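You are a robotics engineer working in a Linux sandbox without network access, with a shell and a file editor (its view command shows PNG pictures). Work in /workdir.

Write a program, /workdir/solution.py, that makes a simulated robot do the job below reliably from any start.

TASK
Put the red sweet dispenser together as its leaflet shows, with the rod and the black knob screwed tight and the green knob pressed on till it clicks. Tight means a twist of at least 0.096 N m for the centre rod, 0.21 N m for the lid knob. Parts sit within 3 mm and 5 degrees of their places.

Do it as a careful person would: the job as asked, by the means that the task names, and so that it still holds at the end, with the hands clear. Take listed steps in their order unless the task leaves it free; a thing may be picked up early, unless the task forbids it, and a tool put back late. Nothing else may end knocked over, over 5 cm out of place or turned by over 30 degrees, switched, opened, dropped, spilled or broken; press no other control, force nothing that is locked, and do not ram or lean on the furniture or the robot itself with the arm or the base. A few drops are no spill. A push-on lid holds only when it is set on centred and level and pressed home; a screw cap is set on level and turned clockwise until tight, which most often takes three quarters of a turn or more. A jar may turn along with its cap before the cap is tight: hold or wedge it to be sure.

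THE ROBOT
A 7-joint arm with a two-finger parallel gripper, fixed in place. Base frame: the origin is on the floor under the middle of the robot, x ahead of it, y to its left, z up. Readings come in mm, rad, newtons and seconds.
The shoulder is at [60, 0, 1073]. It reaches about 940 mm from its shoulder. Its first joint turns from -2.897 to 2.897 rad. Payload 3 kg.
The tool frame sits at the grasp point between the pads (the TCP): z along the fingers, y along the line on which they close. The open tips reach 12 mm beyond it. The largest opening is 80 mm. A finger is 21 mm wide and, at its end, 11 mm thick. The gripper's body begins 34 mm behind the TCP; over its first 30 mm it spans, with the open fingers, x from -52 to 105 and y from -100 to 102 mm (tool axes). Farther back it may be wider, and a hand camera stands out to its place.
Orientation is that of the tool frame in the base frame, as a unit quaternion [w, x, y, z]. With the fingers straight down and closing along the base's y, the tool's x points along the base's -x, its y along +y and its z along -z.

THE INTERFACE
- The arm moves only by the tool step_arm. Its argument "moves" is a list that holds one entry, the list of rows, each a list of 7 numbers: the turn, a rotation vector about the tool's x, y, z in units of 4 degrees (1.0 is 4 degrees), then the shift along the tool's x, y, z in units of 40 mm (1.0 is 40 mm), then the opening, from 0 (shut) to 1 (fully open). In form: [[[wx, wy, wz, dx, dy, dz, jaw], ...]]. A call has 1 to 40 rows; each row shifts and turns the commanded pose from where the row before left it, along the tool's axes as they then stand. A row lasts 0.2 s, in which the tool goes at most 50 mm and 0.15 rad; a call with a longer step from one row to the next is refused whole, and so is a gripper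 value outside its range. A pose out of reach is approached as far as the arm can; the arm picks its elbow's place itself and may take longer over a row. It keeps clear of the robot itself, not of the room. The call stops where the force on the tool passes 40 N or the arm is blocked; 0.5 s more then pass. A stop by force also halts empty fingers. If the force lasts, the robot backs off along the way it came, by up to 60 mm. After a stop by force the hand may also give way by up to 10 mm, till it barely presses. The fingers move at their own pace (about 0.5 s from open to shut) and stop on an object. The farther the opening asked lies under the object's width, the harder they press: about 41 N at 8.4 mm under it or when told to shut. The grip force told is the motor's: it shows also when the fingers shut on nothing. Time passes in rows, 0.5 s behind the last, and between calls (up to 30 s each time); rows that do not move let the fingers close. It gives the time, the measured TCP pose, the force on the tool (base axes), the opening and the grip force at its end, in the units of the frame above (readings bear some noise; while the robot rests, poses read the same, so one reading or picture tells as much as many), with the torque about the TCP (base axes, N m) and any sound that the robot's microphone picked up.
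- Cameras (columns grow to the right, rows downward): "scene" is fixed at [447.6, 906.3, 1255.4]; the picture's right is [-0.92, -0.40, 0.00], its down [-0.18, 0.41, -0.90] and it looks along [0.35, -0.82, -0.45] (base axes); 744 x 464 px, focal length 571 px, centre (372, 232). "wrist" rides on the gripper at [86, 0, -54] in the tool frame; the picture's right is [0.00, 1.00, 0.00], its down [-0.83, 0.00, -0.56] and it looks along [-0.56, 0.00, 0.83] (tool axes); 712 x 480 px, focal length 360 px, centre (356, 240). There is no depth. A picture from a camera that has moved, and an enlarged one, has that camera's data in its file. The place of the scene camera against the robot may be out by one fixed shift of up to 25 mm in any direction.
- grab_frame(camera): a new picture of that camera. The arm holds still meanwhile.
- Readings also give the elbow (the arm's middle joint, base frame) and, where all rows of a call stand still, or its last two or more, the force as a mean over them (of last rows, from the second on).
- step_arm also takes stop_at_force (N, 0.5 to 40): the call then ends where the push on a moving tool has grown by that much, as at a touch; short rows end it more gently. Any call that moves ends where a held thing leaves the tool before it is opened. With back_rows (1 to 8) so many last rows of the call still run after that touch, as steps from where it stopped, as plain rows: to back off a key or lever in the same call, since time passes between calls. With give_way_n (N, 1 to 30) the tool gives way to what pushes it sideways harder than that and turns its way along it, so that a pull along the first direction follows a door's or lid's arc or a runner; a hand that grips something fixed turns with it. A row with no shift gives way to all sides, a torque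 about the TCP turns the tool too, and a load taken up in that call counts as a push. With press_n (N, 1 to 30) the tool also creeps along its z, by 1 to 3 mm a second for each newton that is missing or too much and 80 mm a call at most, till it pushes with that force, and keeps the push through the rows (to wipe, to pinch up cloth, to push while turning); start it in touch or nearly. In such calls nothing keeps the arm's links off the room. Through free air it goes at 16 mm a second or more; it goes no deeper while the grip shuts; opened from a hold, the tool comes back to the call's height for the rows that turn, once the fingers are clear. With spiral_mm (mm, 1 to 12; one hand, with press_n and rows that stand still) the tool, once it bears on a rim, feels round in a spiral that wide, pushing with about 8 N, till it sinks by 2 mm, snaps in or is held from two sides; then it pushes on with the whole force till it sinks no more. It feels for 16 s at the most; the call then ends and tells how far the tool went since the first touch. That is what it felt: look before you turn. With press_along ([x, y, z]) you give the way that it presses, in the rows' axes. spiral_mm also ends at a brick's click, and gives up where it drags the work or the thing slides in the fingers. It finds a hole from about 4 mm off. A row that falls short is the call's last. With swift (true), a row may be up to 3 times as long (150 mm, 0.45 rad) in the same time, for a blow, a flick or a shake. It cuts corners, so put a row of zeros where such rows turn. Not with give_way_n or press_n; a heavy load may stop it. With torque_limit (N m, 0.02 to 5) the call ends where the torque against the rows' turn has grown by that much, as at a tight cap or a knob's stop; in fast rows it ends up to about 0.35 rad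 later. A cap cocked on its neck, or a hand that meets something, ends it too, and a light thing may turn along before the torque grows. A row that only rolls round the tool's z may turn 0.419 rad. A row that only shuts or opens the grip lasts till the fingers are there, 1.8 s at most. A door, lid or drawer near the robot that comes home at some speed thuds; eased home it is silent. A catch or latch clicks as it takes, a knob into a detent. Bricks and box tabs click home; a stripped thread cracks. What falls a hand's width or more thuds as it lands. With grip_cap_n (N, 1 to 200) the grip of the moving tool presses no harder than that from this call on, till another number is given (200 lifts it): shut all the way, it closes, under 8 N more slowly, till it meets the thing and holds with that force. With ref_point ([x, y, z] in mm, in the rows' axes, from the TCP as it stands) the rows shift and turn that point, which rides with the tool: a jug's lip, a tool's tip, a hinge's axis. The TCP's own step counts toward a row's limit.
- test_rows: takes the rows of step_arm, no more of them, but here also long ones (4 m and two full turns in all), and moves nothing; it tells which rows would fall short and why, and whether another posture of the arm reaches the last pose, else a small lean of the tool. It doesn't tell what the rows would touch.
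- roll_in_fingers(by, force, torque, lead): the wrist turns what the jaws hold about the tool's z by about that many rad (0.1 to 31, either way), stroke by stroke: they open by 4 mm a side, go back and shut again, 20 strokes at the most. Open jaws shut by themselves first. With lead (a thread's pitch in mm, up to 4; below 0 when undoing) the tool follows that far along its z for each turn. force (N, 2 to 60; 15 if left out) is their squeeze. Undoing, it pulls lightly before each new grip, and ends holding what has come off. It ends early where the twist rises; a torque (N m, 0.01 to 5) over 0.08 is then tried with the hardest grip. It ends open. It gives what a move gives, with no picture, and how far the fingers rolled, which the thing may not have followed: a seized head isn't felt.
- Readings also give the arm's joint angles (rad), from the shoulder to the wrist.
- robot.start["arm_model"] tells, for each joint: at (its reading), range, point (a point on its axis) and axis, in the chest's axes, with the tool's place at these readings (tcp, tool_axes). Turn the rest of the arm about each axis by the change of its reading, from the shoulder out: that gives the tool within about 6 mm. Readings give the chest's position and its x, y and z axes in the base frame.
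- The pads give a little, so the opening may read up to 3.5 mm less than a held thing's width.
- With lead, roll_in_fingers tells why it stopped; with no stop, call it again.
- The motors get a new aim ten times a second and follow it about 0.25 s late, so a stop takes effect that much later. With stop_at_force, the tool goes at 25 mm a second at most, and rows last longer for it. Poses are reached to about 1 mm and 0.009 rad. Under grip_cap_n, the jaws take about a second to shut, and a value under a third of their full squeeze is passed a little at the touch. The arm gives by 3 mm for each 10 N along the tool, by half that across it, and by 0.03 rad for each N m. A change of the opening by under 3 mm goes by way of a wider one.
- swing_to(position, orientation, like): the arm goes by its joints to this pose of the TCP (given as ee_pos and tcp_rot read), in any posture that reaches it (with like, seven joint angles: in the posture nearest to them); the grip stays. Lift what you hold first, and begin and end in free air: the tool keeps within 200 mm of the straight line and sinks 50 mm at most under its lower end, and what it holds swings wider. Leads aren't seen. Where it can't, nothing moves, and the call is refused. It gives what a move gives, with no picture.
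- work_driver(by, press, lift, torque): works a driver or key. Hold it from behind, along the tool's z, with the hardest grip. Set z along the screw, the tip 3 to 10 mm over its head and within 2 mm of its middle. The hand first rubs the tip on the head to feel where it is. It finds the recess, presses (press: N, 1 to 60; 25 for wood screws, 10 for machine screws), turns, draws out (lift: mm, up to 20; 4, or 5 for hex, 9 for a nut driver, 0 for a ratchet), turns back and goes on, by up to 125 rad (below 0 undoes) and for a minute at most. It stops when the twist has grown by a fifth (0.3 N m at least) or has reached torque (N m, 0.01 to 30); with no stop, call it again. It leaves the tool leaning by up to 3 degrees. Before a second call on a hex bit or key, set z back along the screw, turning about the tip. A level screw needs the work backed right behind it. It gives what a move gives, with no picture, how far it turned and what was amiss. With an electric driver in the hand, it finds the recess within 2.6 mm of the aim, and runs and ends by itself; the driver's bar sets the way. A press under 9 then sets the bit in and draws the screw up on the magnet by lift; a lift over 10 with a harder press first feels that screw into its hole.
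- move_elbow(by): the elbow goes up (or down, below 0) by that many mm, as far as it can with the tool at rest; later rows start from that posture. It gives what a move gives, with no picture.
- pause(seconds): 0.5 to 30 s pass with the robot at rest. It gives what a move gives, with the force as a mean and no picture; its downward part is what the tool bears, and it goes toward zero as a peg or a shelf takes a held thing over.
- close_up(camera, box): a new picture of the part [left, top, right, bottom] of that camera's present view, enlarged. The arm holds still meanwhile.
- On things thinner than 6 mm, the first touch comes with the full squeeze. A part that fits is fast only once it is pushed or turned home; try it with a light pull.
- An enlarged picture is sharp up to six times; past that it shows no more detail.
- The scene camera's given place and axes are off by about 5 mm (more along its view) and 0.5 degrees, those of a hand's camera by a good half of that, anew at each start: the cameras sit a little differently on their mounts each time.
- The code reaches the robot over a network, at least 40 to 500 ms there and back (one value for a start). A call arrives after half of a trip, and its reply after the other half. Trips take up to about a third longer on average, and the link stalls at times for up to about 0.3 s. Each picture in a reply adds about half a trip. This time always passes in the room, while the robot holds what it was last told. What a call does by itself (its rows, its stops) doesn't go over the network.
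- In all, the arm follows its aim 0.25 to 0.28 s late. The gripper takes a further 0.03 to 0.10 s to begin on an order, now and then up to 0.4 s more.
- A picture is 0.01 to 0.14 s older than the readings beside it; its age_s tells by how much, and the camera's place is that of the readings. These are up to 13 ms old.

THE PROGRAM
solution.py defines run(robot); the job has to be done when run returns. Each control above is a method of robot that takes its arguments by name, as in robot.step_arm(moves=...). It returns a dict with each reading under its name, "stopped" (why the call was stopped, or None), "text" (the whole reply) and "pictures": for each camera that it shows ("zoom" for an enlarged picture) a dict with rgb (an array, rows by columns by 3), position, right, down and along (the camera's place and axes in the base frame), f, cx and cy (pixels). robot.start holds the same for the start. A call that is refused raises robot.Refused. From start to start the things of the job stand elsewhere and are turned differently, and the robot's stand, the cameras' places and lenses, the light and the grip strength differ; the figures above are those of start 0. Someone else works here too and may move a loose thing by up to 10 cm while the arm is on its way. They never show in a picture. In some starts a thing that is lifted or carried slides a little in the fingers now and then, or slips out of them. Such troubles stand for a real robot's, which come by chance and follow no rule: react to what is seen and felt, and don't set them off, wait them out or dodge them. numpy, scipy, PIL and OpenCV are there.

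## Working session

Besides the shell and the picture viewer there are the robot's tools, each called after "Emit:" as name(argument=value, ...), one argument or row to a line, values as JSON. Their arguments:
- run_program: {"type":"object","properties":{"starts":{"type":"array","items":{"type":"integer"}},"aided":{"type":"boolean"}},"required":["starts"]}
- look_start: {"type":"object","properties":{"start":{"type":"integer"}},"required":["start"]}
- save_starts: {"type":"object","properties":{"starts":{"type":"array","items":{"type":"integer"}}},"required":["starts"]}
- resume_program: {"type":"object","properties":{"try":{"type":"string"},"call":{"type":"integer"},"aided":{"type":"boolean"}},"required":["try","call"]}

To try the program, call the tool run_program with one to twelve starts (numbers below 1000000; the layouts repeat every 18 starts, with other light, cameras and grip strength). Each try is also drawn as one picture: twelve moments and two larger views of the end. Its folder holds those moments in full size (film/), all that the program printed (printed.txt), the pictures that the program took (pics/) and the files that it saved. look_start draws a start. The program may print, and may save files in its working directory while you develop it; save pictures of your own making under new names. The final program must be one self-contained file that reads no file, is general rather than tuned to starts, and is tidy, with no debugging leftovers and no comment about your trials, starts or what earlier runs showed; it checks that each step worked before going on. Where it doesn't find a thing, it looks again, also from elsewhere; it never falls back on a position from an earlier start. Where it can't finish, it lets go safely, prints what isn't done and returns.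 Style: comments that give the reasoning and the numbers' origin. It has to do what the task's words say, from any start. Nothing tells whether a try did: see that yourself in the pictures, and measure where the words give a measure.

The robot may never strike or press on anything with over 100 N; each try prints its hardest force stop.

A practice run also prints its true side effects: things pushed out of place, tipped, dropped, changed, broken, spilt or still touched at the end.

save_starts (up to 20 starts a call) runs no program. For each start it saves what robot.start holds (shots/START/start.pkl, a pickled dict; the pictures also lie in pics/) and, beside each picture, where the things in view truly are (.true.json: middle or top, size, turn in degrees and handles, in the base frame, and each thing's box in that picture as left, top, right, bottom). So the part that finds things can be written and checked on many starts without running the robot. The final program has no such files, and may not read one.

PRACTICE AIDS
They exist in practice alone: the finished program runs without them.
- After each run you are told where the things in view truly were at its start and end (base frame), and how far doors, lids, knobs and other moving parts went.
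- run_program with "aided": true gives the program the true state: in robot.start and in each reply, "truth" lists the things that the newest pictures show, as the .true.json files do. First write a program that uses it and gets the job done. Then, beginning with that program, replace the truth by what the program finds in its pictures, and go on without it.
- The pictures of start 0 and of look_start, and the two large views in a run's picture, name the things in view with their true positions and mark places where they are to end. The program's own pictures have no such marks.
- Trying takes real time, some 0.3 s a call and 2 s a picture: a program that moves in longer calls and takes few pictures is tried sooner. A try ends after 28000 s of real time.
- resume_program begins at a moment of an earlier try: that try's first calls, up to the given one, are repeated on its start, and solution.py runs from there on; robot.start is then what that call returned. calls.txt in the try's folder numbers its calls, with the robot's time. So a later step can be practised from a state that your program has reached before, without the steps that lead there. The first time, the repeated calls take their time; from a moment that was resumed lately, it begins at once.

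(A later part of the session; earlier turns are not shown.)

```bash
cd /workdir; cat src/c_arm.py src/d_plan.py
```

```text
# ---------------------------------------------------------------- moving

def partway(a, b, share):
    return shift(*(b[:3, 3] - a[:3, 3]) * share) @ a @ turn(*rotvec(inverse(a) @ b) * share)


def between(a, b, step, turn_step):
    """Poses on the straight way from a to b, without a."""
    count = max(1, int(np.ceil(max(apart(a, b) / step,
                                   length(rotvec(inverse(a) @ b)) / turn_step))))
    return [partway(a, b, k / count) for k in range(1, count + 1)]


class Linkage:
    """The arm model of robot.start, to foresee the way of a swing."""

    def __init__(self, start):
        model = start["arm_model"]
        self.at, self.axes = np.array(model["at"]), np.array(model["axis"])
        self.points = np.array(model["point"]) + start["chest position"]
        self.tool = frame(np.add(model["tcp"], start["chest position"]), np.transpose(model["tool_axes"]))

    def forward(self, angles):
        """The tool's pose, and its shift and turn for each rad of each joint."""
        pose, axes, points = np.eye(4), [], []
        for point, axis, angle in zip(self.points, self.axes, angles - self.at):
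            pose = pose @ shift(*point) @ turn(*axis * angle) @ shift(*-point)
            axes.append(pose[:3, :3] @ axis)
            points.append(carry(pose, point))
        pose = pose @ self.tool
        return pose, np.hstack([np.cross(axes, pose[:3, 3] - points), axes]).T

    def nearest(self, goal, like):
        """The joint angles nearest to `like` that bring the tool to the goal."""
        angles, weights = like, np.array([1, 1, 1, 200, 200, 200])      # 200 mm: the hand's length
        for _ in range(30):
            pose, slopes = self.forward(angles)
            slopes = weights[:, None] * slopes
            miss = weights * np.r_[(goal - pose)[:3, 3], rotvec(goal @ inverse(pose))]
            step = np.linalg.solve(slopes.T @ slopes + np.eye(7), slopes.T @ miss + 0.5 * (like - angles))
            angles = angles + step / max(1, 4 * length(step))
        return angles

    def sway(self, start, end):
        """How far the hand leaves its straight way while the joints go evenly from start to end."""
        first, last = self.forward(start)[0], self.forward(end)[0]
        marks = [(0, 0, 0), (100, 0, -60), (0, 100, -60), (0, -100, -60), (0, 0, -200)]
        straight = unpolar((polar(first) + polar(last)) / 2)
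        return length(carry(self.forward((start + end) / 2)[0], marks) - carry(straight, marks)).max()


class Arm:
    """The robot's controls in terms of poses.

    Rows go on from the commanded pose, which the robot doesn't tell. The tool
    sticks up to 1 mm to either side of it, so `aim` averages the readings.
    """

    def __init__(self, robot):
        self.robot, self.linkage = robot, Linkage(robot.start)
        self.error = np.zeros(6)        # of the hand camera on its mount
        self.offset = np.zeros(3)       # of the pose readings against the camera's places
        self.heard = ""
        self.take(robot.start)
        self.jaw = 0.0 if robot.start["grip_force"] > 5 else min(self.width / 80, 1.0)

    def take(self, reply, goal=None):
        """Notes a reply; goal is the commanded pose where that is known."""
        w, x, y, z = reply["tcp_rot"]
        self.pose = frame(reply["ee_pos"] + self.offset,
                          Rotation.from_quat([x, y, z, w]).as_matrix())
        self.reply, self.width = reply, reply["grip_width"]
        self.force = np.array(reply.get("mean force", reply["force"]))
        self.heard += "".join(text for text in reply["text"].splitlines() if text.startswith("heard"))
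        if goal is None:
            self.aim, self.samples = self.pose, 0
        else:
            self.samples += 1
            self.aim = partway(goal, self.pose, max(1 / self.samples, 0.25))
        return reply

    def rows(self, poses):
        changes = [inverse(a) @ b for a, b in zip([self.aim] + poses, poses)]
        return [np.r_[rotvec(c) / (4 * DEG), c[:3, 3] / 40, self.jaw].tolist() for c in changes]

    def follow(self, poses, step=40.0, turn_step=0.13, rest=0, **options):
        """Goes through these poses, then rests for some rows; tells whether it got there."""
        poses = [p for a, b in zip([self.aim] + poses, poses) for p in between(a, b, step, turn_step)]
        poses += poses[-1:] * rest
        while poses:
            now, poses = poses[:40], poses[40:]
            reply = self.robot.step_arm(moves=[self.rows(now)], **options)
            whole = not reply["stopped"] and "out of reach" not in reply["text"]
            self.take(reply, now[-1] if whole and "press_n" not in options else None)
            if not whole:
                return False
        return True

    def swing_to(self, pose, room):
        """Goes to the pose by the joints, unless the hand would stray farther than room on the way."""
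        now = np.array(self.reply["joint angles"])
        for like in (joints(pose), now):
            angles = self.linkage.nearest(pose, like)
            if self.linkage.sway(now, angles) < room:
                x, y, z, w = Rotation.from_matrix(pose[:3, :3]).as_quat()
                try:
                    reply = self.robot.swing_to(position=(pose[:3, 3] - self.offset).tolist(),
                                                orientation=[w, x, y, z], like=angles.tolist())
                except self.robot.Refused:
                    LOG("  swing refused", polar(pose), angles)
                    continue
                self.take(reply, None if reply["stopped"] else pose)
                if abs(angles - reply["joint angles"]).max() > 0.1: LOG("  joints differ", angles, reply["joint angles"])  #D
                if reply["stopped"]:
                    raise Setback(reply["stopped"])
                return True
            LOG("  sway", round(self.linkage.sway(now, angles)), round(room), now, angles)
        return False

    def grip(self, opening):
        self.jaw = float(np.clip(opening / 80, 0, 1))
        self.follow([self.aim])

    def look(self, point=None, radius=0.0):
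        """A picture of the hand camera, enlarged to the ball round point if there is one."""
        if point is None:
            picture = self.robot.grab_frame(camera="wrist")["pictures"]["wrist"]
        else:
            lens = self.robot.start["pictures"]["wrist"]
            size = np.array(lens["rgb"].shape[1::-1])
            *across, depth = carry(inverse(self.pose @ MOUNT @ nudge(self.error)), point)
            scale = lens["f"] / max(depth, 1)
            half = size / 2 * np.clip(2 * radius * scale / size[1], 1 / 6, 1)
            middle = np.clip(np.array(across) * scale + size / 2, half, size - half)
            box = np.rint(np.r_[middle - half, middle + half]).astype(int).tolist()
            picture = self.robot.close_up(camera="wrist", box=box)["pictures"]["zoom"]
        view = View(picture, self.error, self.width)
        # Everything is measured by the camera, so its idea of the tool's place counts.
        change = view.tool[:3, 3] - self.pose[:3, 3]
        self.offset, self.aim, self.pose = self.offset + change, shift(*change) @ self.aim, view.tool
        return view


# ---------------------------------------------------------------- planning

SHOULDER = np.array([60.0, 0.0, 1073.0])
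# From the arm model of robot.start: shoulder to elbow, elbow to wrist, the
# wrist's offset from the tool's axis, and the TCP's distance from that offset.
UPPER_ARM, FOREARM, WRIST_OFFSET, HAND_LENGTH = 326.6, 392.8, 88.0, 207.0
ROLL_LIMITS = (-3.648, 2.077)       # the last joint; 0 has the camera on the robot's side
ROLL_MIDDLE = sum(ROLL_LIMITS) / 2


def dot(a, b):
    return (a * b).sum(-1, keepdims=True)


def posture(poses):
    """For tool poses: elbow, wrist, skew, last joint's angle, and strain.

    The elbow is taken to stay up. The wrist's place depends on the forearm's
    direction, and that on the wrist's place; a few rounds settle both. Skew is
    the sideways lean of a nearly straight wrist, for which the forearm has to
    spin. Strain is 1 at the end of the arm's range and 0 a safe margin before it.
    """
    x, z = poses[:, :3, 0], poses[:, :3, 2]
    wrist = flange = poses[:, :3, 3] - HAND_LENGTH * z
    for _ in range(4):
        span = length(wrist - SHOULDER)[:, None]
        out = unit((wrist - SHOULDER) * (1, 1, 0))
        rise = np.arcsin((wrist - SHOULDER)[:, 2:] / span)
        lift, drop = (np.arccos(np.clip((a * a + span * span - b * b) / (2 * a * span), -1, 1))
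                      for a, b in ((UPPER_ARM, FOREARM), (FOREARM, UPPER_ARM)))
        elbow = SHOULDER + UPPER_ARM * (out * np.cos(rise + lift) + UP * np.sin(rise + lift))
        pitch = rise - drop - 12.1 * DEG        # the forearm is cranked at the elbow
        side = np.cross(UP, out)
        hinge = np.cross(out * np.cos(pitch) + UP * np.sin(pitch), z)
        bend = dot(hinge, side)
        # With a straight wrist the hinge is undefined, and the elbow gives way instead.
        offset = unit(np.cross(z, hinge * np.tanh(bend / 0.1) + 0.05 * side))
        wrist = flange - WRIST_OFFSET * offset
    roll = np.arctan2(dot(np.cross(x, offset), z), -dot(x, offset))[:, 0]
    roll = ROLL_MIDDLE + wrap(roll - ROLL_MIDDLE)
    span, bend, sideways = span[:, 0], bend[:, 0], abs(dot(z, side))[:, 0]
    strain = 1 - np.min([(UPPER_ARM + FOREARM - span) / 11, (span - 200) / 40, (bend + 0.55) / 0.15,
                         np.maximum(bend / 0.25, (0.22 - sideways) / 0.1),
                         (roll - ROLL_LIMITS[0]) / 0.25, (ROLL_LIMITS[1] - roll) / 0.25], 0)
    return elbow, wrist, sideways * (bend < 0.2), roll, strain


def joints(pose):
    """About the joint angles of the elbow-up posture; 14.6 and 26.7 degrees are the links' cranks."""
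    elbow, wrist, _, roll, _ = (values[0] for values in posture(pose[None]))
    out, upper = unit((wrist - SHOULDER) * (1, 1, 0)), unit(elbow - SHOULDER)
    lift = np.arctan2(upper @ out, upper[2]) - 14.6 * DEG
    bend = np.arccos(upper @ unit(wrist - elbow)) + 26.7 * DEG
    lean = np.arctan2(pose[:3, 2] @ out, -pose[2, 2])
    return np.array([bearing(wrist), lift, 0, bend, 0, np.pi - lift - bend - lean, roll])


def skin(low, high, step, gap):
    """Points on the faces of a box, each with the gap that it has to keep."""
    axes = [np.linspace(a, b, int(np.ceil((b - a) / step)) + 1) for a, b in zip(low, high)]
    points = np.stack(np.meshgrid(*axes), -1).reshape(-1, 3)
    points = points[((points == low) | (points == high)).any(1)]
    return np.c_[points, np.full(len(points), gap)]


# The hand in the tool frame, from the data sheet, pictures and touch: its body, the camera and the
# plug on its side as boxes; then as balls the body's round bulge, the camera's bracket and the last links.
HAND = np.vstack(
    [skin((-32, -102, -97), (32, 102, -37), 17, 3), skin((79, -14, -82), (109, 14, -49), 16, 3),
     skin((-32, -104, -150), (32, 104, -100), 35, 8),
     [(0, -53, -84, 55), (0, -27, -84, 54), (0, 0, -86, 54), (0, 27, -81, 54), (0, 53, -76, 55)],
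     [(x, 0, -100 + 0.4 * (x - 30), 22) for x in (45, 60, 75)],
     [(42, -42, -125, 42), (0, 0, -125, 55), (0, 0, -150, 60), (0, 0, -180, 65), (0, 0, -215, 68),
      (0, 0, -250, 68)]])
# The forearm as balls: share of the way from wrist to elbow, offset to the left, radius.
# Near the wrist it runs as a plate on the left side.
FOREARM_BALLS = np.array([(t, 0, 75) for t in np.linspace(0, 1, 8)] + [(t, 80, 55) for t in (0, 0.12, 0.24, 0.36)])
# One finger from its pad's face outward: the tip, and the stem, which is twice as thick.
FINGER = np.vstack([skin((-10.5, 0, -3), (10.5, 12, 11), 11, 0), skin((-10.5, 4, -25), (10.5, 24, -3), 11, 0)])


def hand_points(opening):
    """The hand with its fingers at this opening."""
    finger = FINGER + (0, opening / 2, 0, 0)
    return np.vstack([HAND, finger, finger * (1, -1, 1, 1)])


def clearance(poses, points, obstacles, most_strain=0.0):
    """For each tool pose, how near (mm) the points on the tool and the forearm come to anything.

    Out of reach counts as infinitely deep inside.
    """
    poses = np.array(poses)
    elbow, wrist, _, _, strain = posture(poses)
    nearest, reached = np.full(len(poses), -np.inf), strain < most_strain
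    poses, elbow, wrist = poses[reached], elbow[reached, None], wrist[reached, None]
    placed = points[:, :3] @ poses[:, :3, :3].transpose(0, 2, 1) + poses[:, None, :3, 3]
    left = unit(np.cross(poses[:, None, :3, 3] - wrist, poses[:, None, :3, 2]))
    placed = np.hstack([placed, wrist + FOREARM_BALLS[:, :1] * (elbow - wrist) + FOREARM_BALLS[:, 1:2] * left])
    gaps = np.r_[points[:, 3], FOREARM_BALLS[:, 2]]
    nearest[reached] = np.min([(shape.distance(carry(inverse(pose), placed)) - gaps).min(1)
                               for shape, pose in obstacles], 0)
    return nearest


def bearing(point):
    return np.arctan2(point[1] - SHOULDER[1], point[0] - SHOULDER[0])


def polar(pose):
    """Bearing, radius and height about the shoulder, and yaw (unwrapped), pitch and roll."""
    point = pose[:3, 3]
    yaw, pitch, roll = Rotation.from_matrix((pose @ DOWN)[:3, :3]).as_euler("ZYX")
    yaw = wrap(yaw - bearing(point) + ROLL_MIDDLE) - ROLL_MIDDLE
    return np.array([bearing(point), length((point - SHOULDER)[:2]), point[2], yaw, pitch, roll])


def unpolar(values):
    angle, radius, height, yaw, pitch, roll = values
    return (shift(*SHOULDER[:2]) @ turn(z=angle) @ shift(radius, 0, height) @ turn(z=yaw)
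            @ turn(y=pitch) @ turn(x=roll) @ DOWN)


def hops(corners):
    """The way through these polar corners as short hops, each a list of poses 20 mm apart.

    A hop by the joints bulges by about 6 mm over 130 mm of reach or height, and
    hardly at all in bearing and yaw.
    """
    found = []
    for p, q in zip(corners, corners[1:]):
        count = int(np.ceil(length((q - p) * (150, 1, 1, 50, 250, 250)) / 130))
        steps = int(np.ceil(length((q - p) * (max(p[1], q[1]), 1, 1, 170, 250, 250)) / 20 / max(count, 1)))
        found += [[unpolar(p + (q - p) * (k + (i + 1) / steps) / count) for i in range(steps)]
                  for k in range(count)]
    return found


ROOM = 20.0     # the air that the hand keeps round itself where it can


def strain_allowed(pose):
    """On the way a part of the margin may be used up, and as much as the arm uses already."""
    return max(posture(pose[None])[4][0], 0) + 0.3


def ways_between(a, b):
    """Lists of polar corners from a to b: straight, then ever higher, then with a step aside.

    Going round the shoulder keeps a way in reach and the last joint inside its range.
    """
    ways = []
    for rise, radius in itertools.product((0, 30, 60, 100, 150, 220), (1e3, 680, 560, 500, 440)):
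        ups = [np.r_[p[:2], max(a[2], b[2]) + rise, p[3:]] for p in (a, b)]
        ins = [np.r_[p[0], min(p[1], radius), p[2:]] for p in ups]
        if radius < max(a[1], b[1]):
            ways += [[ups[0], *ins, ups[1]], ins]
        elif radius == 1e3:
            ways.append(ups)
    # Where a lean would fold the wrist too far on the way, the hand goes upright in between.
    ways += [[p * (1, 1, 1, 1, 0, 0) for p in way] for way in ways]
    for step in itertools.product((-0.1, 0.1, -0.25, 0.25), (0, -100), (0, 60)):
        ways.append([p + np.r_[step, 0, 0, 0] for p in (a, b)])
    return [[a, *way, b] for way in [[]] + ways]


def open_route(start, goal, points, obstacles, dislike):
    """Hops from start to goal, each with its least clearance, or None.

    dislike rates places of the TCP in mm of room that are worth giving up to avoid them.
    """
    strain, ends = strain_allowed(start), np.array([start, goal])
    at_ends = clearance(ends, points, obstacles, strain)[:, None]
    best, best_shortfall = None, np.inf
    for way in map(hops, ways_between(polar(start), polar(goal)) if np.isfinite(at_ends).all() else []):
        if not way:
            return []
        poses = np.vstack(way)
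        # Near the two ends there can't be more room than they have themselves.
        away = length(poses[:, :3, 3] - ends[:, None, :3, 3])
        wanted = (at_ends - 2 + 0.2 * away).min(0).clip(max=ROOM)
        needed = (at_ends.clip(0, 3) - 4 + 0.04 * away + (at_ends + 0.3 * away).clip(max=0)).min(0).clip(max=3)
        found = clearance(poses, points, obstacles, strain)
        shortfall = (max((wanted - found).max(), 0)
                     + max(dislike(poses[:, :3, 3]).max() - dislike(ends[:, :3, 3]).max() - 1.5, 0))
        if shortfall < best_shortfall and (found > needed).all():
            least = np.minimum(found, np.r_[at_ends[0], found[:-1]])
            least = np.minimum.reduceat(least, np.cumsum([0] + [len(hop) for hop in way[:-1]]))
            best, best_shortfall = list(zip(way, least)), shortfall
            if shortfall <= 0:
                break
    return best


def way_out(pose, points, obstacles):
    """Small shifts from a cramped pose to one with room: each frees the hand most, or lifts it."""
    steps = np.array([s for s in itertools.product((-6, 0, 6), (-6, 0, 6), (0, 6)) if any(s)])
    strain = strain_allowed(pose)
    poses, room = [pose], clearance([pose], points, obstacles, strain)[0]
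    while room < ROOM and len(poses) < 40:
        onward = [shift(*step) @ poses[-1] for step in steps]
        found = clearance(onward, points, obstacles, strain)
        k = np.argmax(found + 0.1 * steps[:, 2])
        if found[k] < min(room, 2) - 0.2:
            break
        poses.append(onward[k])
        room = found[k]
    return poses


def route(start, goal, points, obstacles, dislike):
    """As open_route; where that finds none, the hand first works free of what hems in its ends."""
    way = open_route(start, goal, points, obstacles, dislike)
    if way is None:
        out, back = (way_out(end, points, obstacles) for end in (start, goal))
        way = open_route(out[-1], back[-1], points, obstacles, dislike)
        if way is not None:
            return [(out, 0)] + way + [(back[::-1], 0)]
    return way
```

```bash
cd /workdir; sed -n 1,260p src/e_scene.py
```

```text
# ---------------------------------------------------------------- knowing where things are

TABLE_HEIGHT = 740.0    # a usual table; only the first guess, the pictures give the true height
BOARD_TOP = 12.0
FREE = np.array([4, 4, 4, 6, 6, 4])     # spreads for fit


class Part:
    """A part of the dispenser.

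    width: the thickness of what the fingers grip; floor: the height on the part
    that their tips stay above; wall: the radius of the wall, if that is gripped.
    seat: its foot's place on the dispenser; entry: the height at which its foot
    first meets the dispenser. thread: the height at which its thread catches;
    torque: what it is screwed to. sure: the lowest match that counts as seeing it.
    """

    def __init__(self, name, shape, width, floor, seat, entry, wall=0.0, thread=0.0, torque=0.0,
                 sure=0.6):
        self.name, self.shape, self.width, self.floor, self.wall = name, shape, width, floor, wall
        self.seat, self.entry, self.sure = shift(*seat), entry, sure
        self.thread, self.torque = thread, torque


ROD_TOP = 231.5
# Seats and entries were felt with the parts themselves. The gear and the drum are held high, so
# that the palm clears the rim and the rod. The torques are a quarter or more over what is asked.
PARTS = [
    Part("gear", GEAR, 24, 7, (0, 0, 66), STUD_TOP),
    Part("wheel", WHEEL, 36, 15, (0, 0, 71), STUD_TOP),
    Part("guard", GUARD, 48, 3, (0, 0, 87.5), STUD_TOP),
    Part("rod", ROD, 18, 84, (0, 0, 104), STUD_TOP, thread=111, torque=0.14, sure=0.45),
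    Part("drum", DRUM, 3, 95, (0, 0, 95.5), 104, wall=52.4, sure=0.45),
    Part("lid", LID, 39, 10, (0, 0, 200), ROD_TOP),
    Part("black knob", BLACK_KNOB, 30, 2, (0, 0, 224), ROD_TOP, thread=227.5, torque=0.27),
    Part("green knob", GREEN_KNOB, 34, 4, (*PIN, 60), 71.5),
    Part("cup", CUP, 54, 15, (*TRAY_RING, 8), 12.4),
]


def spins(step, span=360):
    return [turn(z=a * DEG) for a in np.arange(-span / 2, span / 2 + (span < 360), step)]


def settled(shape, attitude):
    """The thing, turned like this, on a level surface with its middle above the origin."""
    low = carry(attitude, shape.hull - shape.middle)[:, 2].min()
    return shift(z=-low) @ attitude @ shift(*-shape.middle)


def flipped(shape, pose):
    """The pose with the thing's ends swapped."""
    return pose @ shift(*2 * shape.middle) @ turn(y=np.pi)


def stands_on_head(shape):
    """The rod can't, and the flat parts land as they are carried: with their hubs up."""
    return shape.tall and shape is not ROD


@cache
def rests(shape):
    """How a thing can rest: upright, on its side unless it is flat, and on its head if that differs."""
    side = min((settled(shape, turn(y=a * DEG)) for a in range(80, 101)),
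               key=lambda pose: carry(pose, shape.middle)[2])
    head = flipped(shape, np.eye(4))
    return [np.eye(4)] + [side] * shape.tall + [head] * (stands_on_head(shape) and shape is not DRUM)


def nearest_rest(shape, pose, surface):
    """The pose into which the thing would settle on a surface at this height."""
    rest = min(rests(shape), key=lambda r: abs(tilt(r) - tilt(pose)))
    spin = np.arctan2(pose[1, 2], pose[0, 2]) if tilt(rest) else heading(pose)
    return shift(*carry(pose, shape.middle)[:2], surface) @ turn(z=spin) @ rest


def turns_of(shape, rest):
    """The turns about the vertical that look different: 3 mm at the thing's ends apart, or 20 degrees."""
    if shape is GUARD:
        return spins(20)
    if shape is BOARD:
        return spins(6, 180)
    return spins(min(6 / shape.middle[2] / DEG, 20)) if abs(rest[2, 2]) < 0.3 else [np.eye(4)]


def spread(shape, sizes):
    """Only the guard and the board show how they are turned about their axis."""
    return sizes * np.r_[np.ones(5), shape in (GUARD, BOARD)]


def sliding(pose):
    """Spreads for fit that let a thing at this pose only slide and spin on a level surface."""
    plumb = np.arange(3) == abs(pose[2, :3]).argmax()
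    return np.r_[3 * ~plumb, 4 * plumb]


def overview(angle):
    """A drawn-in tool pose at this bearing, 85 mm above the finished dispenser."""
    return unpolar([angle, 400, TABLE_HEIGHT + 330, 0, 0, 0])


class Scene:
    """What is known of the table and the things on it, and the ways of looking at them."""

    def __init__(self, arm):
        self.arm = arm
        self.places = {}        # shape: pose, for all that isn't in the hand or in the dispenser
        self.fitted = []        # the parts that are in their places
        self.load = None        # (shape, pose in the tool frame) of what the hand holds
        self.mirages = []       # (shape, pose) where a close look showed nothing

    @property
    def site(self):
        return self.places[BASE]

    def things(self, *but):
        known = list(self.places.items()) + [(p.shape, self.site @ p.seat) for p in self.fitted]
        return [thing for thing in known if thing[0] not in but]

    def hiders(self, *but):
        held = [(self.load[0], self.arm.pose @ self.load[1])] if self.load else []
        return self.things(TABLE, *but) + [h for h in held if h[0] not in but]

    def bulk(self):
        """Points on the hand and on what it holds."""
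        points = hand_points(max(self.arm.width, 80 * self.arm.jaw))
        if self.load:
            hull = carry(self.load[1], self.load[0].hull)
            points = np.vstack([points, np.c_[hull, np.zeros(len(hull))]])
        return points

    def inset(self, points):
        """How far inside the table's edges these points are."""
        return (TABLE.boxes[0, 1, :2] - abs(carry(inverse(self.places[TABLE]), points)[..., :2])).min(-1)

    def exposure(self, points):
        """A part is best carried low and over the table, so that it comes to no harm should it fall."""
        return bool(self.load) * ((35 - self.inset(points)).clip(0) / 3 + points[:, 2] / 25)

    def unwind(self):
        """Rows can turn the wrist over, and then no planned way suits it. Higher up it can swing back."""
        arm = self.arm
        for _ in range(6):
            if abs(arm.reply["joint angles"][4]) > 2:
                arm.follow([shift(z=50) @ arm.aim], rest=1, stop_at_force=6)
                arm.swing_to(arm.aim, clearance([arm.aim], self.bulk(), self.things(), np.inf)[0] - 3)
                LOG("  unwind", arm.reply["joint angles"], arm.pose[:3, 3])

    def go(self, goal):
        """Moves through free air."""
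        self.unwind()
        way = route(self.arm.aim, goal, self.bulk(), self.things(), self.exposure)
        if way is None:
            raise Setback("there is no free way")
        for poses, room in way:
            # Rows run straight, but let the elbow wander till a joint meets its end.
            # So where there is room the arm goes by its joints, into a known posture.
            # Where it is tight the hand feels its way; 8 N would shift the dispenser.
            if not (room > 15 and self.arm.swing_to(poses[-1], room - 3)
                    or self.arm.follow(poses, 45, 0.14, rest=1, stop_at_force=6)):
                raise Setback(self.arm.reply["stopped"] or "the arm fell short")

    # ---- where to look from

    def vantages(self, targets, distances):
        """Tool poses with 25 mm of air that have one of the targets just above the fingers."""
        poses = np.array([shift(*target) @ hand(bearing(target) + yaw * DEG, lean * DEG)
                          @ shift(*-carry(MOUNT, (0, -0.1 * distance, distance)))
                          for target in targets for distance in distances
                          for yaw in (-70, -35, 0, 35, 70) for lean in (-25, -12, 0, 15)])
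        points = self.bulk() if self.load else hand_points(80)
        return poses[clearance(poses, points, self.things()) > 25]

    def look_from(self, vantage, *ball):
        """A picture from there, past open fingers unless they hold something."""
        self.go(vantage)
        if not self.load and self.arm.jaw < 1:
            self.arm.grip(80)
        return self.arm.look(*ball)

    def sees(self, tool, points, *but):
        x, y, depth = carry(inverse(tool @ MOUNT), points).T
        framed = (abs(x) < 0.9 * depth) & (y > -0.6 * depth) & (y < 0.25 * depth)
        return framed & unhidden(points, carry(tool, MOUNT[:3, 3]), self.things(TABLE, *but))

    def effort(self, poses):
        """The way to these poses in mm, with a turn of 1 rad taken as 100 mm."""
        here = polar(self.arm.aim)
        return np.array([length((polar(p) - here) * (600, 1, 1, 100, 100, 100)) for p in poses])

    def table_spots(self, step):
        """Points on the free part of the table, as far as the arm reaches."""
        spots = self.places[TABLE][:3, 3] + grid(510, step)
        spots = spots[(self.inset(spots) > 0) & (length(spots - SHOULDER) < 980)]
        for shape in (BASE, LEAFLET):
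            if shape in self.places:
                spots = spots[shape.distance(carry(inverse(self.places[shape]), spots + 5 * UP)) > 8]
        return spots

    def survey(self):
        """Pictures that between them show nearly every spot of the table twice."""
        spots = self.table_spots(40) + 10 * UP
        targets = self.table_spots(170)
        poses = self.vantages(targets + np.random.uniform(-40, 40, targets.shape) * (1, 1, 0),
                              (300, 420))
        seen = np.array([self.sees(p, spots) & (length(spots - carry(p, MOUNT[:3, 3])) < 520)
                         for p in poses])
        wanted, views = np.where(seen.any(0), 3.0, 0), []
        while len(views) < 6 and (seen @ wanted).max() > 0.06 * len(spots):
            k = np.argmax(seen @ wanted * (1 - self.effort(poses) / 2500))
            views.append(self.look_from(poses[k]))
            wanted[seen[k]] = np.where(wanted[seen[k]] > 1, 1, 0)
            seen[length(poses[:, :3, 3] - poses[k, :3, 3]) < 100] = False
        return views

    def look_at(self, shape, pose, others=(), margin=None, distance=230):
        """A picture from where the thing shows best, and from another side than the other views.

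        With a margin (mm) it is enlarged to the thing and that much round it.
        """
        middle = carry(pose, shape.middle)
        points = carry(pose, shape.hull[thinned(len(shape.hull), 40)])
        poses = self.vantages([middle], (distance + shape.radius / 2, 1.4 * distance))
        if not len(poses):
            raise Setback("there is no place to look from")
        rays = np.array([carry(p, MOUNT[:3, 3]) for p in poses]) - middle
        merit = (np.array([self.sees(p, points, shape).mean() for p in poses])
                 - self.effort(poses) / 2500 - length(rays) / 800)
        for view in others:
            merit += np.minimum(length(unit(rays) - unit(view.eye - middle)), 0.5)
        return self.look_from(poses[merit.argmax()], *([middle, shape.radius + margin] if margin else []))

    # ---- the dispenser and the furniture

    def reddest(self, views):
        """Where a column of the dispenser's size would be red in all views."""
        column = Shape(colour="red", core=[arc(r, z) for r in (25, 50) for z in (15, 45, 75, 95)])
        spots = (*SHOULDER[:2], TABLE_HEIGHT) + grid(900, 12)
        spots = spots[length((spots - SHOULDER)[:, :2]) < 900]
        return spots[np.prod([colour_share(column, np.eye(4), [view], spots, most=80)
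                              for view in views], 0).argmax()]

    def find_dispenser(self):
        """Finds the dispenser from a high, drawn-in pose; returns the picture."""
        self.places = {TABLE: shift(600, 0, TABLE_HEIGHT + 140)}    # stands for all that is unknown
        scene = [View(self.arm.robot.start["pictures"]["scene"], np.zeros(6))]
        first = bearing(self.reddest(scene))
        for angle in [first, first, 0.0, 0.8, -0.8]:
            view = self.look_from(overview(angle))
            poses = [shift(*self.reddest(scene + [view]))]
            score, site = best_match(BASE, [poses[0] @ s for s in spins(5)], [view], grid(42, 3), 2)
            if score > 0.55:
                self.places = {BASE: fit(BASE, site, [view], sliding(site), windows=(4, 3, 2, 2))}
                return view
            scene = []
        raise Setback("the dispenser isn't to be seen")

    def find_furniture(self, views):
        """The dispenser faces the table's front, and the leaflet stands somewhere behind it."""
        table = self.site
```

```bash
cd /workdir; sed -n 261,520p src/e_scene.py
```

```text
        # Lines on the floor look like the table's front edge, so the nearest clear edge counts.
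        for ahead in range(100, -151, -50):
            score, pose = best_match(TABLE_FRONT, [self.site @ s for s in spins(1, 40)], views,
                                     np.arange(ahead, ahead + 51, 3)[:, None] * self.site[:3, 0], 4)
            if score > 0.7:
                table = fit(TABLE_FRONT, pose, views, np.array([6, 0, 0, 0, 0, 2]), windows=(6, 4, 3))
                break
        table = best_match(TABLE_SIDES, [table], views,
                           np.arange(-300, 301, 6)[:, None] * table[:3, 1], 4)[1]
        table = fit(TABLE_SIDES, table, views, np.array([0, 6, 0, 0, 0, 0]), windows=(5, 4, 3))
        self.places[TABLE] = self.places[SHELVING] = table
        cards = [table @ shift(100, 0, 5) @ s @ turn(y=LEAFLET_LEAN) for s in spins(2, 40)]
        score, card = best_match(LEAFLET, cards, views, grid(200, 6), 4)
        if score > 0.6:
            self.places[LEAFLET] = fit(LEAFLET, card, views, FREE / 2, windows=(6, 4, 3))

    def measure_dispenser(self):
        """Close pictures from five sides give its pose and the camera's offset on the hand."""
        views = []
        for yaw, lean, back, height in [(0, -20, 30, 220), (85, 0, 0, 140), (0, 0, 0, 140),
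                                        (-85, 0, 0, 140), (0, 25, 0, 160)]:
            goal = (shift(*self.site[:3, 3]) @ turn(z=bearing(self.site[:3, 3]))
                    @ shift(-back, 0, height) @ hand(yaw * DEG, lean * DEG))
            if clearance([goal], hand_points(80), self.things())[0] > 10:
                views.append(self.look_from(goal))
                if len(views) == 1:
                    self.places[BASE] = best_match(BASE, [self.site @ s for s in spins(2, 16)],
                                                   views, grid(15, 1.5), 1)[1]
        for _ in range(2):
            self.places[BASE] = calibrate(self.site, views)
        scores = [match(BASE, self.site, [view], slack=0.5)[0] for view in views]
        LOG("calibrated", show(self.site), self.arm.error[:3], self.arm.error[3:] / DEG, np.array(scores))
        SNAP(self, "calibrated", None, views, self.site)
        if len(views) < 4 or min(scores) < 0.6:
            raise Setback("the pictures of the dispenser don't agree")
        self.places[TABLE][2, 3] = self.site[2, 3]
        return views

    def firm_parts(self):
        """The base and the fitted parts that have under 0.5 mm of play, as one shape; what hides it."""
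        layers = [(BASE, 0)] + [(p.shape, p.seat[2, 3]) for p in self.fitted
                                if p.shape in (ROD, DRUM, LID, BLACK_KNOB)]
        return stacked(layers), self.hiders(*(shape for shape, _ in layers))

    def track_dispenser(self, views):
        """Follows the dispenser, which stands loose, through small pushes.

        Tells whether it is still about there. A glance past a held part can
        tell that, but its many like rims make any wider search there unsafe.
        """
        shape, hiders = self.firm_parts()
        seen = fit(shape, self.site, views, np.array([2, 2, 0, 0, 0, 1]), hiders)
        before, after = (match(shape, pose, views, slack=0.4, hiders=hiders, most=1200, least=0.03)[0]
                         for pose in (self.site, seen))
        LOG("  site %.2f %.2f" % (before, after), show(inverse(self.site) @ seen)[[0, 1, 5]])
        if after > max(before + 0.04, 0.65):
            self.places[BASE] = seen
        return max(before, after) > 0.62

    def recover_dispenser(self):
        """Measures the dispenser anew from two sides, wherever within 110 mm it is now."""
        views, site = [], self.site
        for _ in range(2):
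            views.append(self.look_at(self.firm_parts()[0], site, views, distance=280))
            shape, hiders = self.firm_parts()
            for reach, step, turns in [(111, 3, spins(4, 96)), (5, 0.7, spins(1, 6))]:
                site = best_match(shape, [site @ s for s in turns], views, grid(reach, step),
                                  0.7 * step, hiders, 500)[1]
            site = fit(shape, site, views, np.array([2, 2, 0, 0, 0, 1]), hiders)
            old, new = (match(shape, pose, views, slack=0.5, hiders=hiders, most=1200, least=0.1)[0]
                        for pose in (self.site, site))
            LOG("  site anew %.2f %.2f" % (old, new), show(inverse(self.site) @ site)[[0, 1, 5]])
            if new > max(old + 0.02, 0.62):
                self.places[BASE] = site
            site = self.site
        SNAP(self, "anew", None, views, site)

    # ---- loose things

    def is_possible(self, shape, pose):
        """Whether the thing would rest on the table or on something there, and not inside it."""
        hull = carry(pose, shape.hull)
        gap = min(other.distance(carry(inverse(place), hull)).min() for other, place in self.things(shape))
        if tilt(pose) > 110 * DEG and not stands_on_head(shape):
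            return False
        return -5 < gap < BOARD_TOP + 3 and self.inset(carry(pose, shape.middle)) > 0

    def candidates(self, shape, views, ways, near=None):
        """(match, pose) of the likeliest places where the thing rests in one of these ways, best first."""
        spots = self.table_spots(8)
        if near is not None:
            spots = spots[length((spots - carry(near, shape.middle))[:, :2]) < 125]
        rough = []
        for rest in ways:
            attitudes = [t @ rest for t in turns_of(shape, rest)]
            found = search(shape, attitudes, views, spots)
            if shape not in (BOARD, DRUM) and BOARD in self.places:
                on_board = spots[BOARD.distance(carry(inverse(self.places[BOARD]), spots)) < 1]
                found = search(shape, attitudes, views, on_board + BOARD_TOP * UP)[:3] + found
            rough += [(pose, len(attitudes)) for pose in found if self.is_possible(shape, pose)][:7]
        found, hiders = [], self.hiders(shape)
        for pose, count in rough:
            middle = shift(*carry(pose, shape.middle))
            turns = spins(90 / count, 360 / count) if count > 1 else [np.eye(4)]
            pose = best_match(shape, [middle @ t @ inverse(middle) @ pose for t in turns], views,
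                              grid(7.5, 1.5), 1.2, hiders)[1]
            pose = fit(shape, pose, views, spread(shape, sliding(pose)), hiders, (2.5, 2, 1.5))
            # What shows in only one of many pictures is doubtful, and so is what has misled before.
            score = match(shape, pose, views, slack=1.2, hiders=hiders, least=len(views) / 4)[0]
            score -= 0.15 * sum(other is shape and apart(place, pose) < 25 for other, place in self.mirages)
            if self.is_possible(shape, pose):
                found.append((score, pose))
        return sorted(found, key=lambda f: -f[0])

    def likeliest(self, shape, views, near=None, toppled=False):
        """(match, pose) of the best candidate. Where it may have toppled, that has to fit better than standing."""
        found = self.candidates(shape, views, rests(shape)[:1], near)
        if toppled and not (found and found[0][0] > 0.85):
            found += [(score - 0.04, pose) for score, pose in self.candidates(shape, views, rests(shape)[1:], near)]
        LOG("  likeliest", NAMES[shape], [(round(s, 2), show(inverse(self.site) @ p)[:3].round().tolist(), round(tilt(p) / DEG)) for s, p in sorted(found, key=lambda f: -f[0])[:3]])
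        return max(found, key=lambda f: f[0], default=(0.0, None))

    def note_all(self, views, lost=None):
        """Notes every loose thing anew. Those with a colour come first: they can't be mistaken."""
        loose = [BOARD] + [p.shape for p in PARTS if p not in self.fitted]
        self.places = {shape: pose for shape, pose in self.places.items() if shape not in loose}
        for shape in sorted(loose, key=lambda s: (s is lost, s.colour is None, s is BLACK_KNOB)):
            score, pose = self.likeliest(shape, views, toppled=shape is lost)
            if score > 0.35:
                self.places[shape] = pose

    def rest_pose(self, shape, pose, views):
        """The match and pose of a free fit; a thing that rests level on something is held to that."""
        hiders = self.hiders(shape)
        pose = fit(shape, pose, views, spread(shape, FREE), hiders, (3, 2, 1.5, 1, 0.8, 0.6))
        LOG("  free", show(inverse(self.site) @ pose))
        for surface in self.site[2, 3] + np.array([0, BOARD_TOP]):
            rest = nearest_rest(shape, pose, surface)
            if (abs(tilt(rest) - tilt(pose)) < 6 * DEG
                    and length(carry(rest, shape.middle) - carry(pose, shape.middle)) < 3):
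                pose = fit(shape, rest, views, spread(shape, sliding(rest)), hiders)
        return match(shape, pose, views, slack=0.7, hiders=hiders)[0] * self.is_possible(shape, pose), pose

    def any_attitude(self, shape, pose, views, places=None):
        """The best (match, pose) with the thing's axis pointing any way.

        It is sought near pose, or at the shifts that `places` gives for each attitude.
        """
        middle, found = shift(*carry(pose, shape.middle)), []
        own = turn(z=heading(pose)) @ shift(*-shape.middle)
        near = np.vstack([grid(12, 3) + z * UP for z in range(-6, 16, 3)])
        for slant in np.arange(0, 181, 15) * DEG:
            poses = [middle @ spin @ turn(y=slant) @ inverse(spin) @ own
                     for spin in spins(360 / max(1, int(24 * np.sin(slant))))]
            if places:
                poses = [max((best_match(shape, [p], views, places(p), 3, most=60, least=1) for p in poses),
                             key=lambda f: f[0])[1]]
            rough = best_match(shape, poses, views, near, 2, self.hiders(shape), 60)[1]
            found.append(self.rest_pose(shape, rough, views))
        return max(found, key=lambda f: f[0])

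    def search_dispenser(self, shape):
        """Notes where on the dispenser the thing fits best, should it have fallen onto that."""
        views, step = [], 2
        for _ in range(3):
            views.append(self.look_at(self.firm_parts()[0], self.site, views, distance=260))
        body = stacked([(BASE, 0)] + [(p.shape, p.seat[2, 3]) for p in self.fitted if not p.seat[:2, 3].any()])
        ground = grid(240, step)
        relief = np.max([z * (body.distance(ground + z * UP) < 0.5) for z in range(0, 250, step)], 0)
        relief, spots = relief.reshape(2 * 240 // step + 1, -1), grid(150, 4)
        spots = spots[body.distance(spots + UP) < 0]

        def perches(pose):
            """Shifts that rest the thing's outline on the dispenser."""
            hull = carry(inverse(self.site) @ pose, shape.hull[length(shape.hull[:, :2]) > 0.8 * shape.hull[:, 0].max()])
            x, y, z = np.moveaxis(hull[thinned(len(hull), 60)] + spots[:, None], -1, 0)
            rise = (relief[tuple(np.rint((v + 240) / step).astype(int) for v in (y, x))] - z).max(1)
            return (spots + rise[:, None] * UP) @ self.site[:3, :3].T

        score, pose = self.any_attitude(shape, self.site, views, perches)
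        SNAP(self, "perch", next(p for p in PARTS if p.shape is shape), views, pose)
        LOG("perch", round(score, 2), show(inverse(self.site) @ pose)[:3], round(tilt(pose) / DEG), TRUE(next(p for p in PARTS if p.shape is shape), pose))
        if score > 0.35:
            self.places[shape] = pose

    def right_way_round(self, shape, pose, views):
        """The drum's two ends are alike, and a knob's differ only by the hole in its foot."""
        ends = [pose, flipped(shape, pose)]
        if shape is DRUM:
            return min(ends, key=tilt)
        if shape not in (BLACK_KNOB, GREEN_KNOB):
            return pose

        def facing(view, end):
            shown = view.shows(end[None, :3, 3]) & unhidden(end[None, :3, 3], view.eye, self.hiders(shape))
            return shown[0] * unit(end[:3, 3] - view.eye) @ end[:3, 2]

        def best_sight():
            return max((facing(view, end), k, i) for k, view in enumerate(views) for i, end in enumerate(ends))

        while best_sight()[0] < 0.3 and len(views) < 5:
            views = views + [self.look_at(shape, pose, views, margin=25)]
        _, k, i = best_sight()
        centre, ring = (views[k].image.mean(2).take(views[k].pixels(carry(ends[i], arc(radius, 0.6)[0])))
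                        for radius in (1.5, 9))
        LOG("  hole", best_sight(), np.median(centre) / np.percentile(ring, 25))
        # A hole has two thirds of the brightness round it at most; a plain top is as bright all over.
        return ends[i] if np.median(centre) < 0.83 * np.percentile(ring, 25) else ends[1 - i]

    def inspect(self, part):
        """Measures the part from two sides; tells whether it was found near its last place."""
        shape, pose = part.shape, self.places[part.shape]
        views = [self.look_at(shape, pose)]
        stayed = match(shape, pose, views, grid(4, 1), 1.2, self.hiders(shape)).max()
        score, elsewhere = self.likeliest(shape, views, pose, toppled=stayed < part.sure + 0.15)
        if score > stayed + 0.1:
            pose = self.places[shape] = elsewhere
        views.append(self.look_at(shape, pose, views, margin=25))
        pose = best_match(shape, [pose], views, grid(8, 1), 1.0, self.hiders(shape))[1]
        score, pose = self.rest_pose(shape, pose, views)
        if score < part.sure + 0.2 or tilt(pose) > 0:
            views.append(self.look_at(shape, pose, views, margin=25))
            score, pose = self.rest_pose(shape, pose, views)
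            other = self.any_attitude(shape, pose, views)
            score, pose = other if other[0] > score + 0.03 else (score, pose)
        if score > part.sure:
            pose = self.right_way_round(shape, pose, views)
        SNAP(self, "inspect", part, views, pose)
        LOG("inspect", part.name, round(stayed, 2), round(score, 2), show(inverse(self.site) @ pose)[:3], round(tilt(pose) / DEG), TRUE(part, pose))
        if score > part.sure:
            self.places[shape] = pose
        else:
            self.mirages.append((shape, self.places[shape]))
        return score > part.sure

    def locate(self, part):
        """The part's pose, from close by. Where it isn't there, the dispenser and the table are searched."""
        for attempt in range(6):
            if attempt in (1, 4):
                self.search_dispenser(part.shape)
            elif attempt:
                self.note_all(self.survey(), lost=part.shape)
            for _ in range(2):
                with suppress(Setback):     # the place may be one that the camera can't get at
                    if part.shape in self.places and self.inspect(part):
                        return self.places[part.shape]
        raise Setback("it isn't to be seen")
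```

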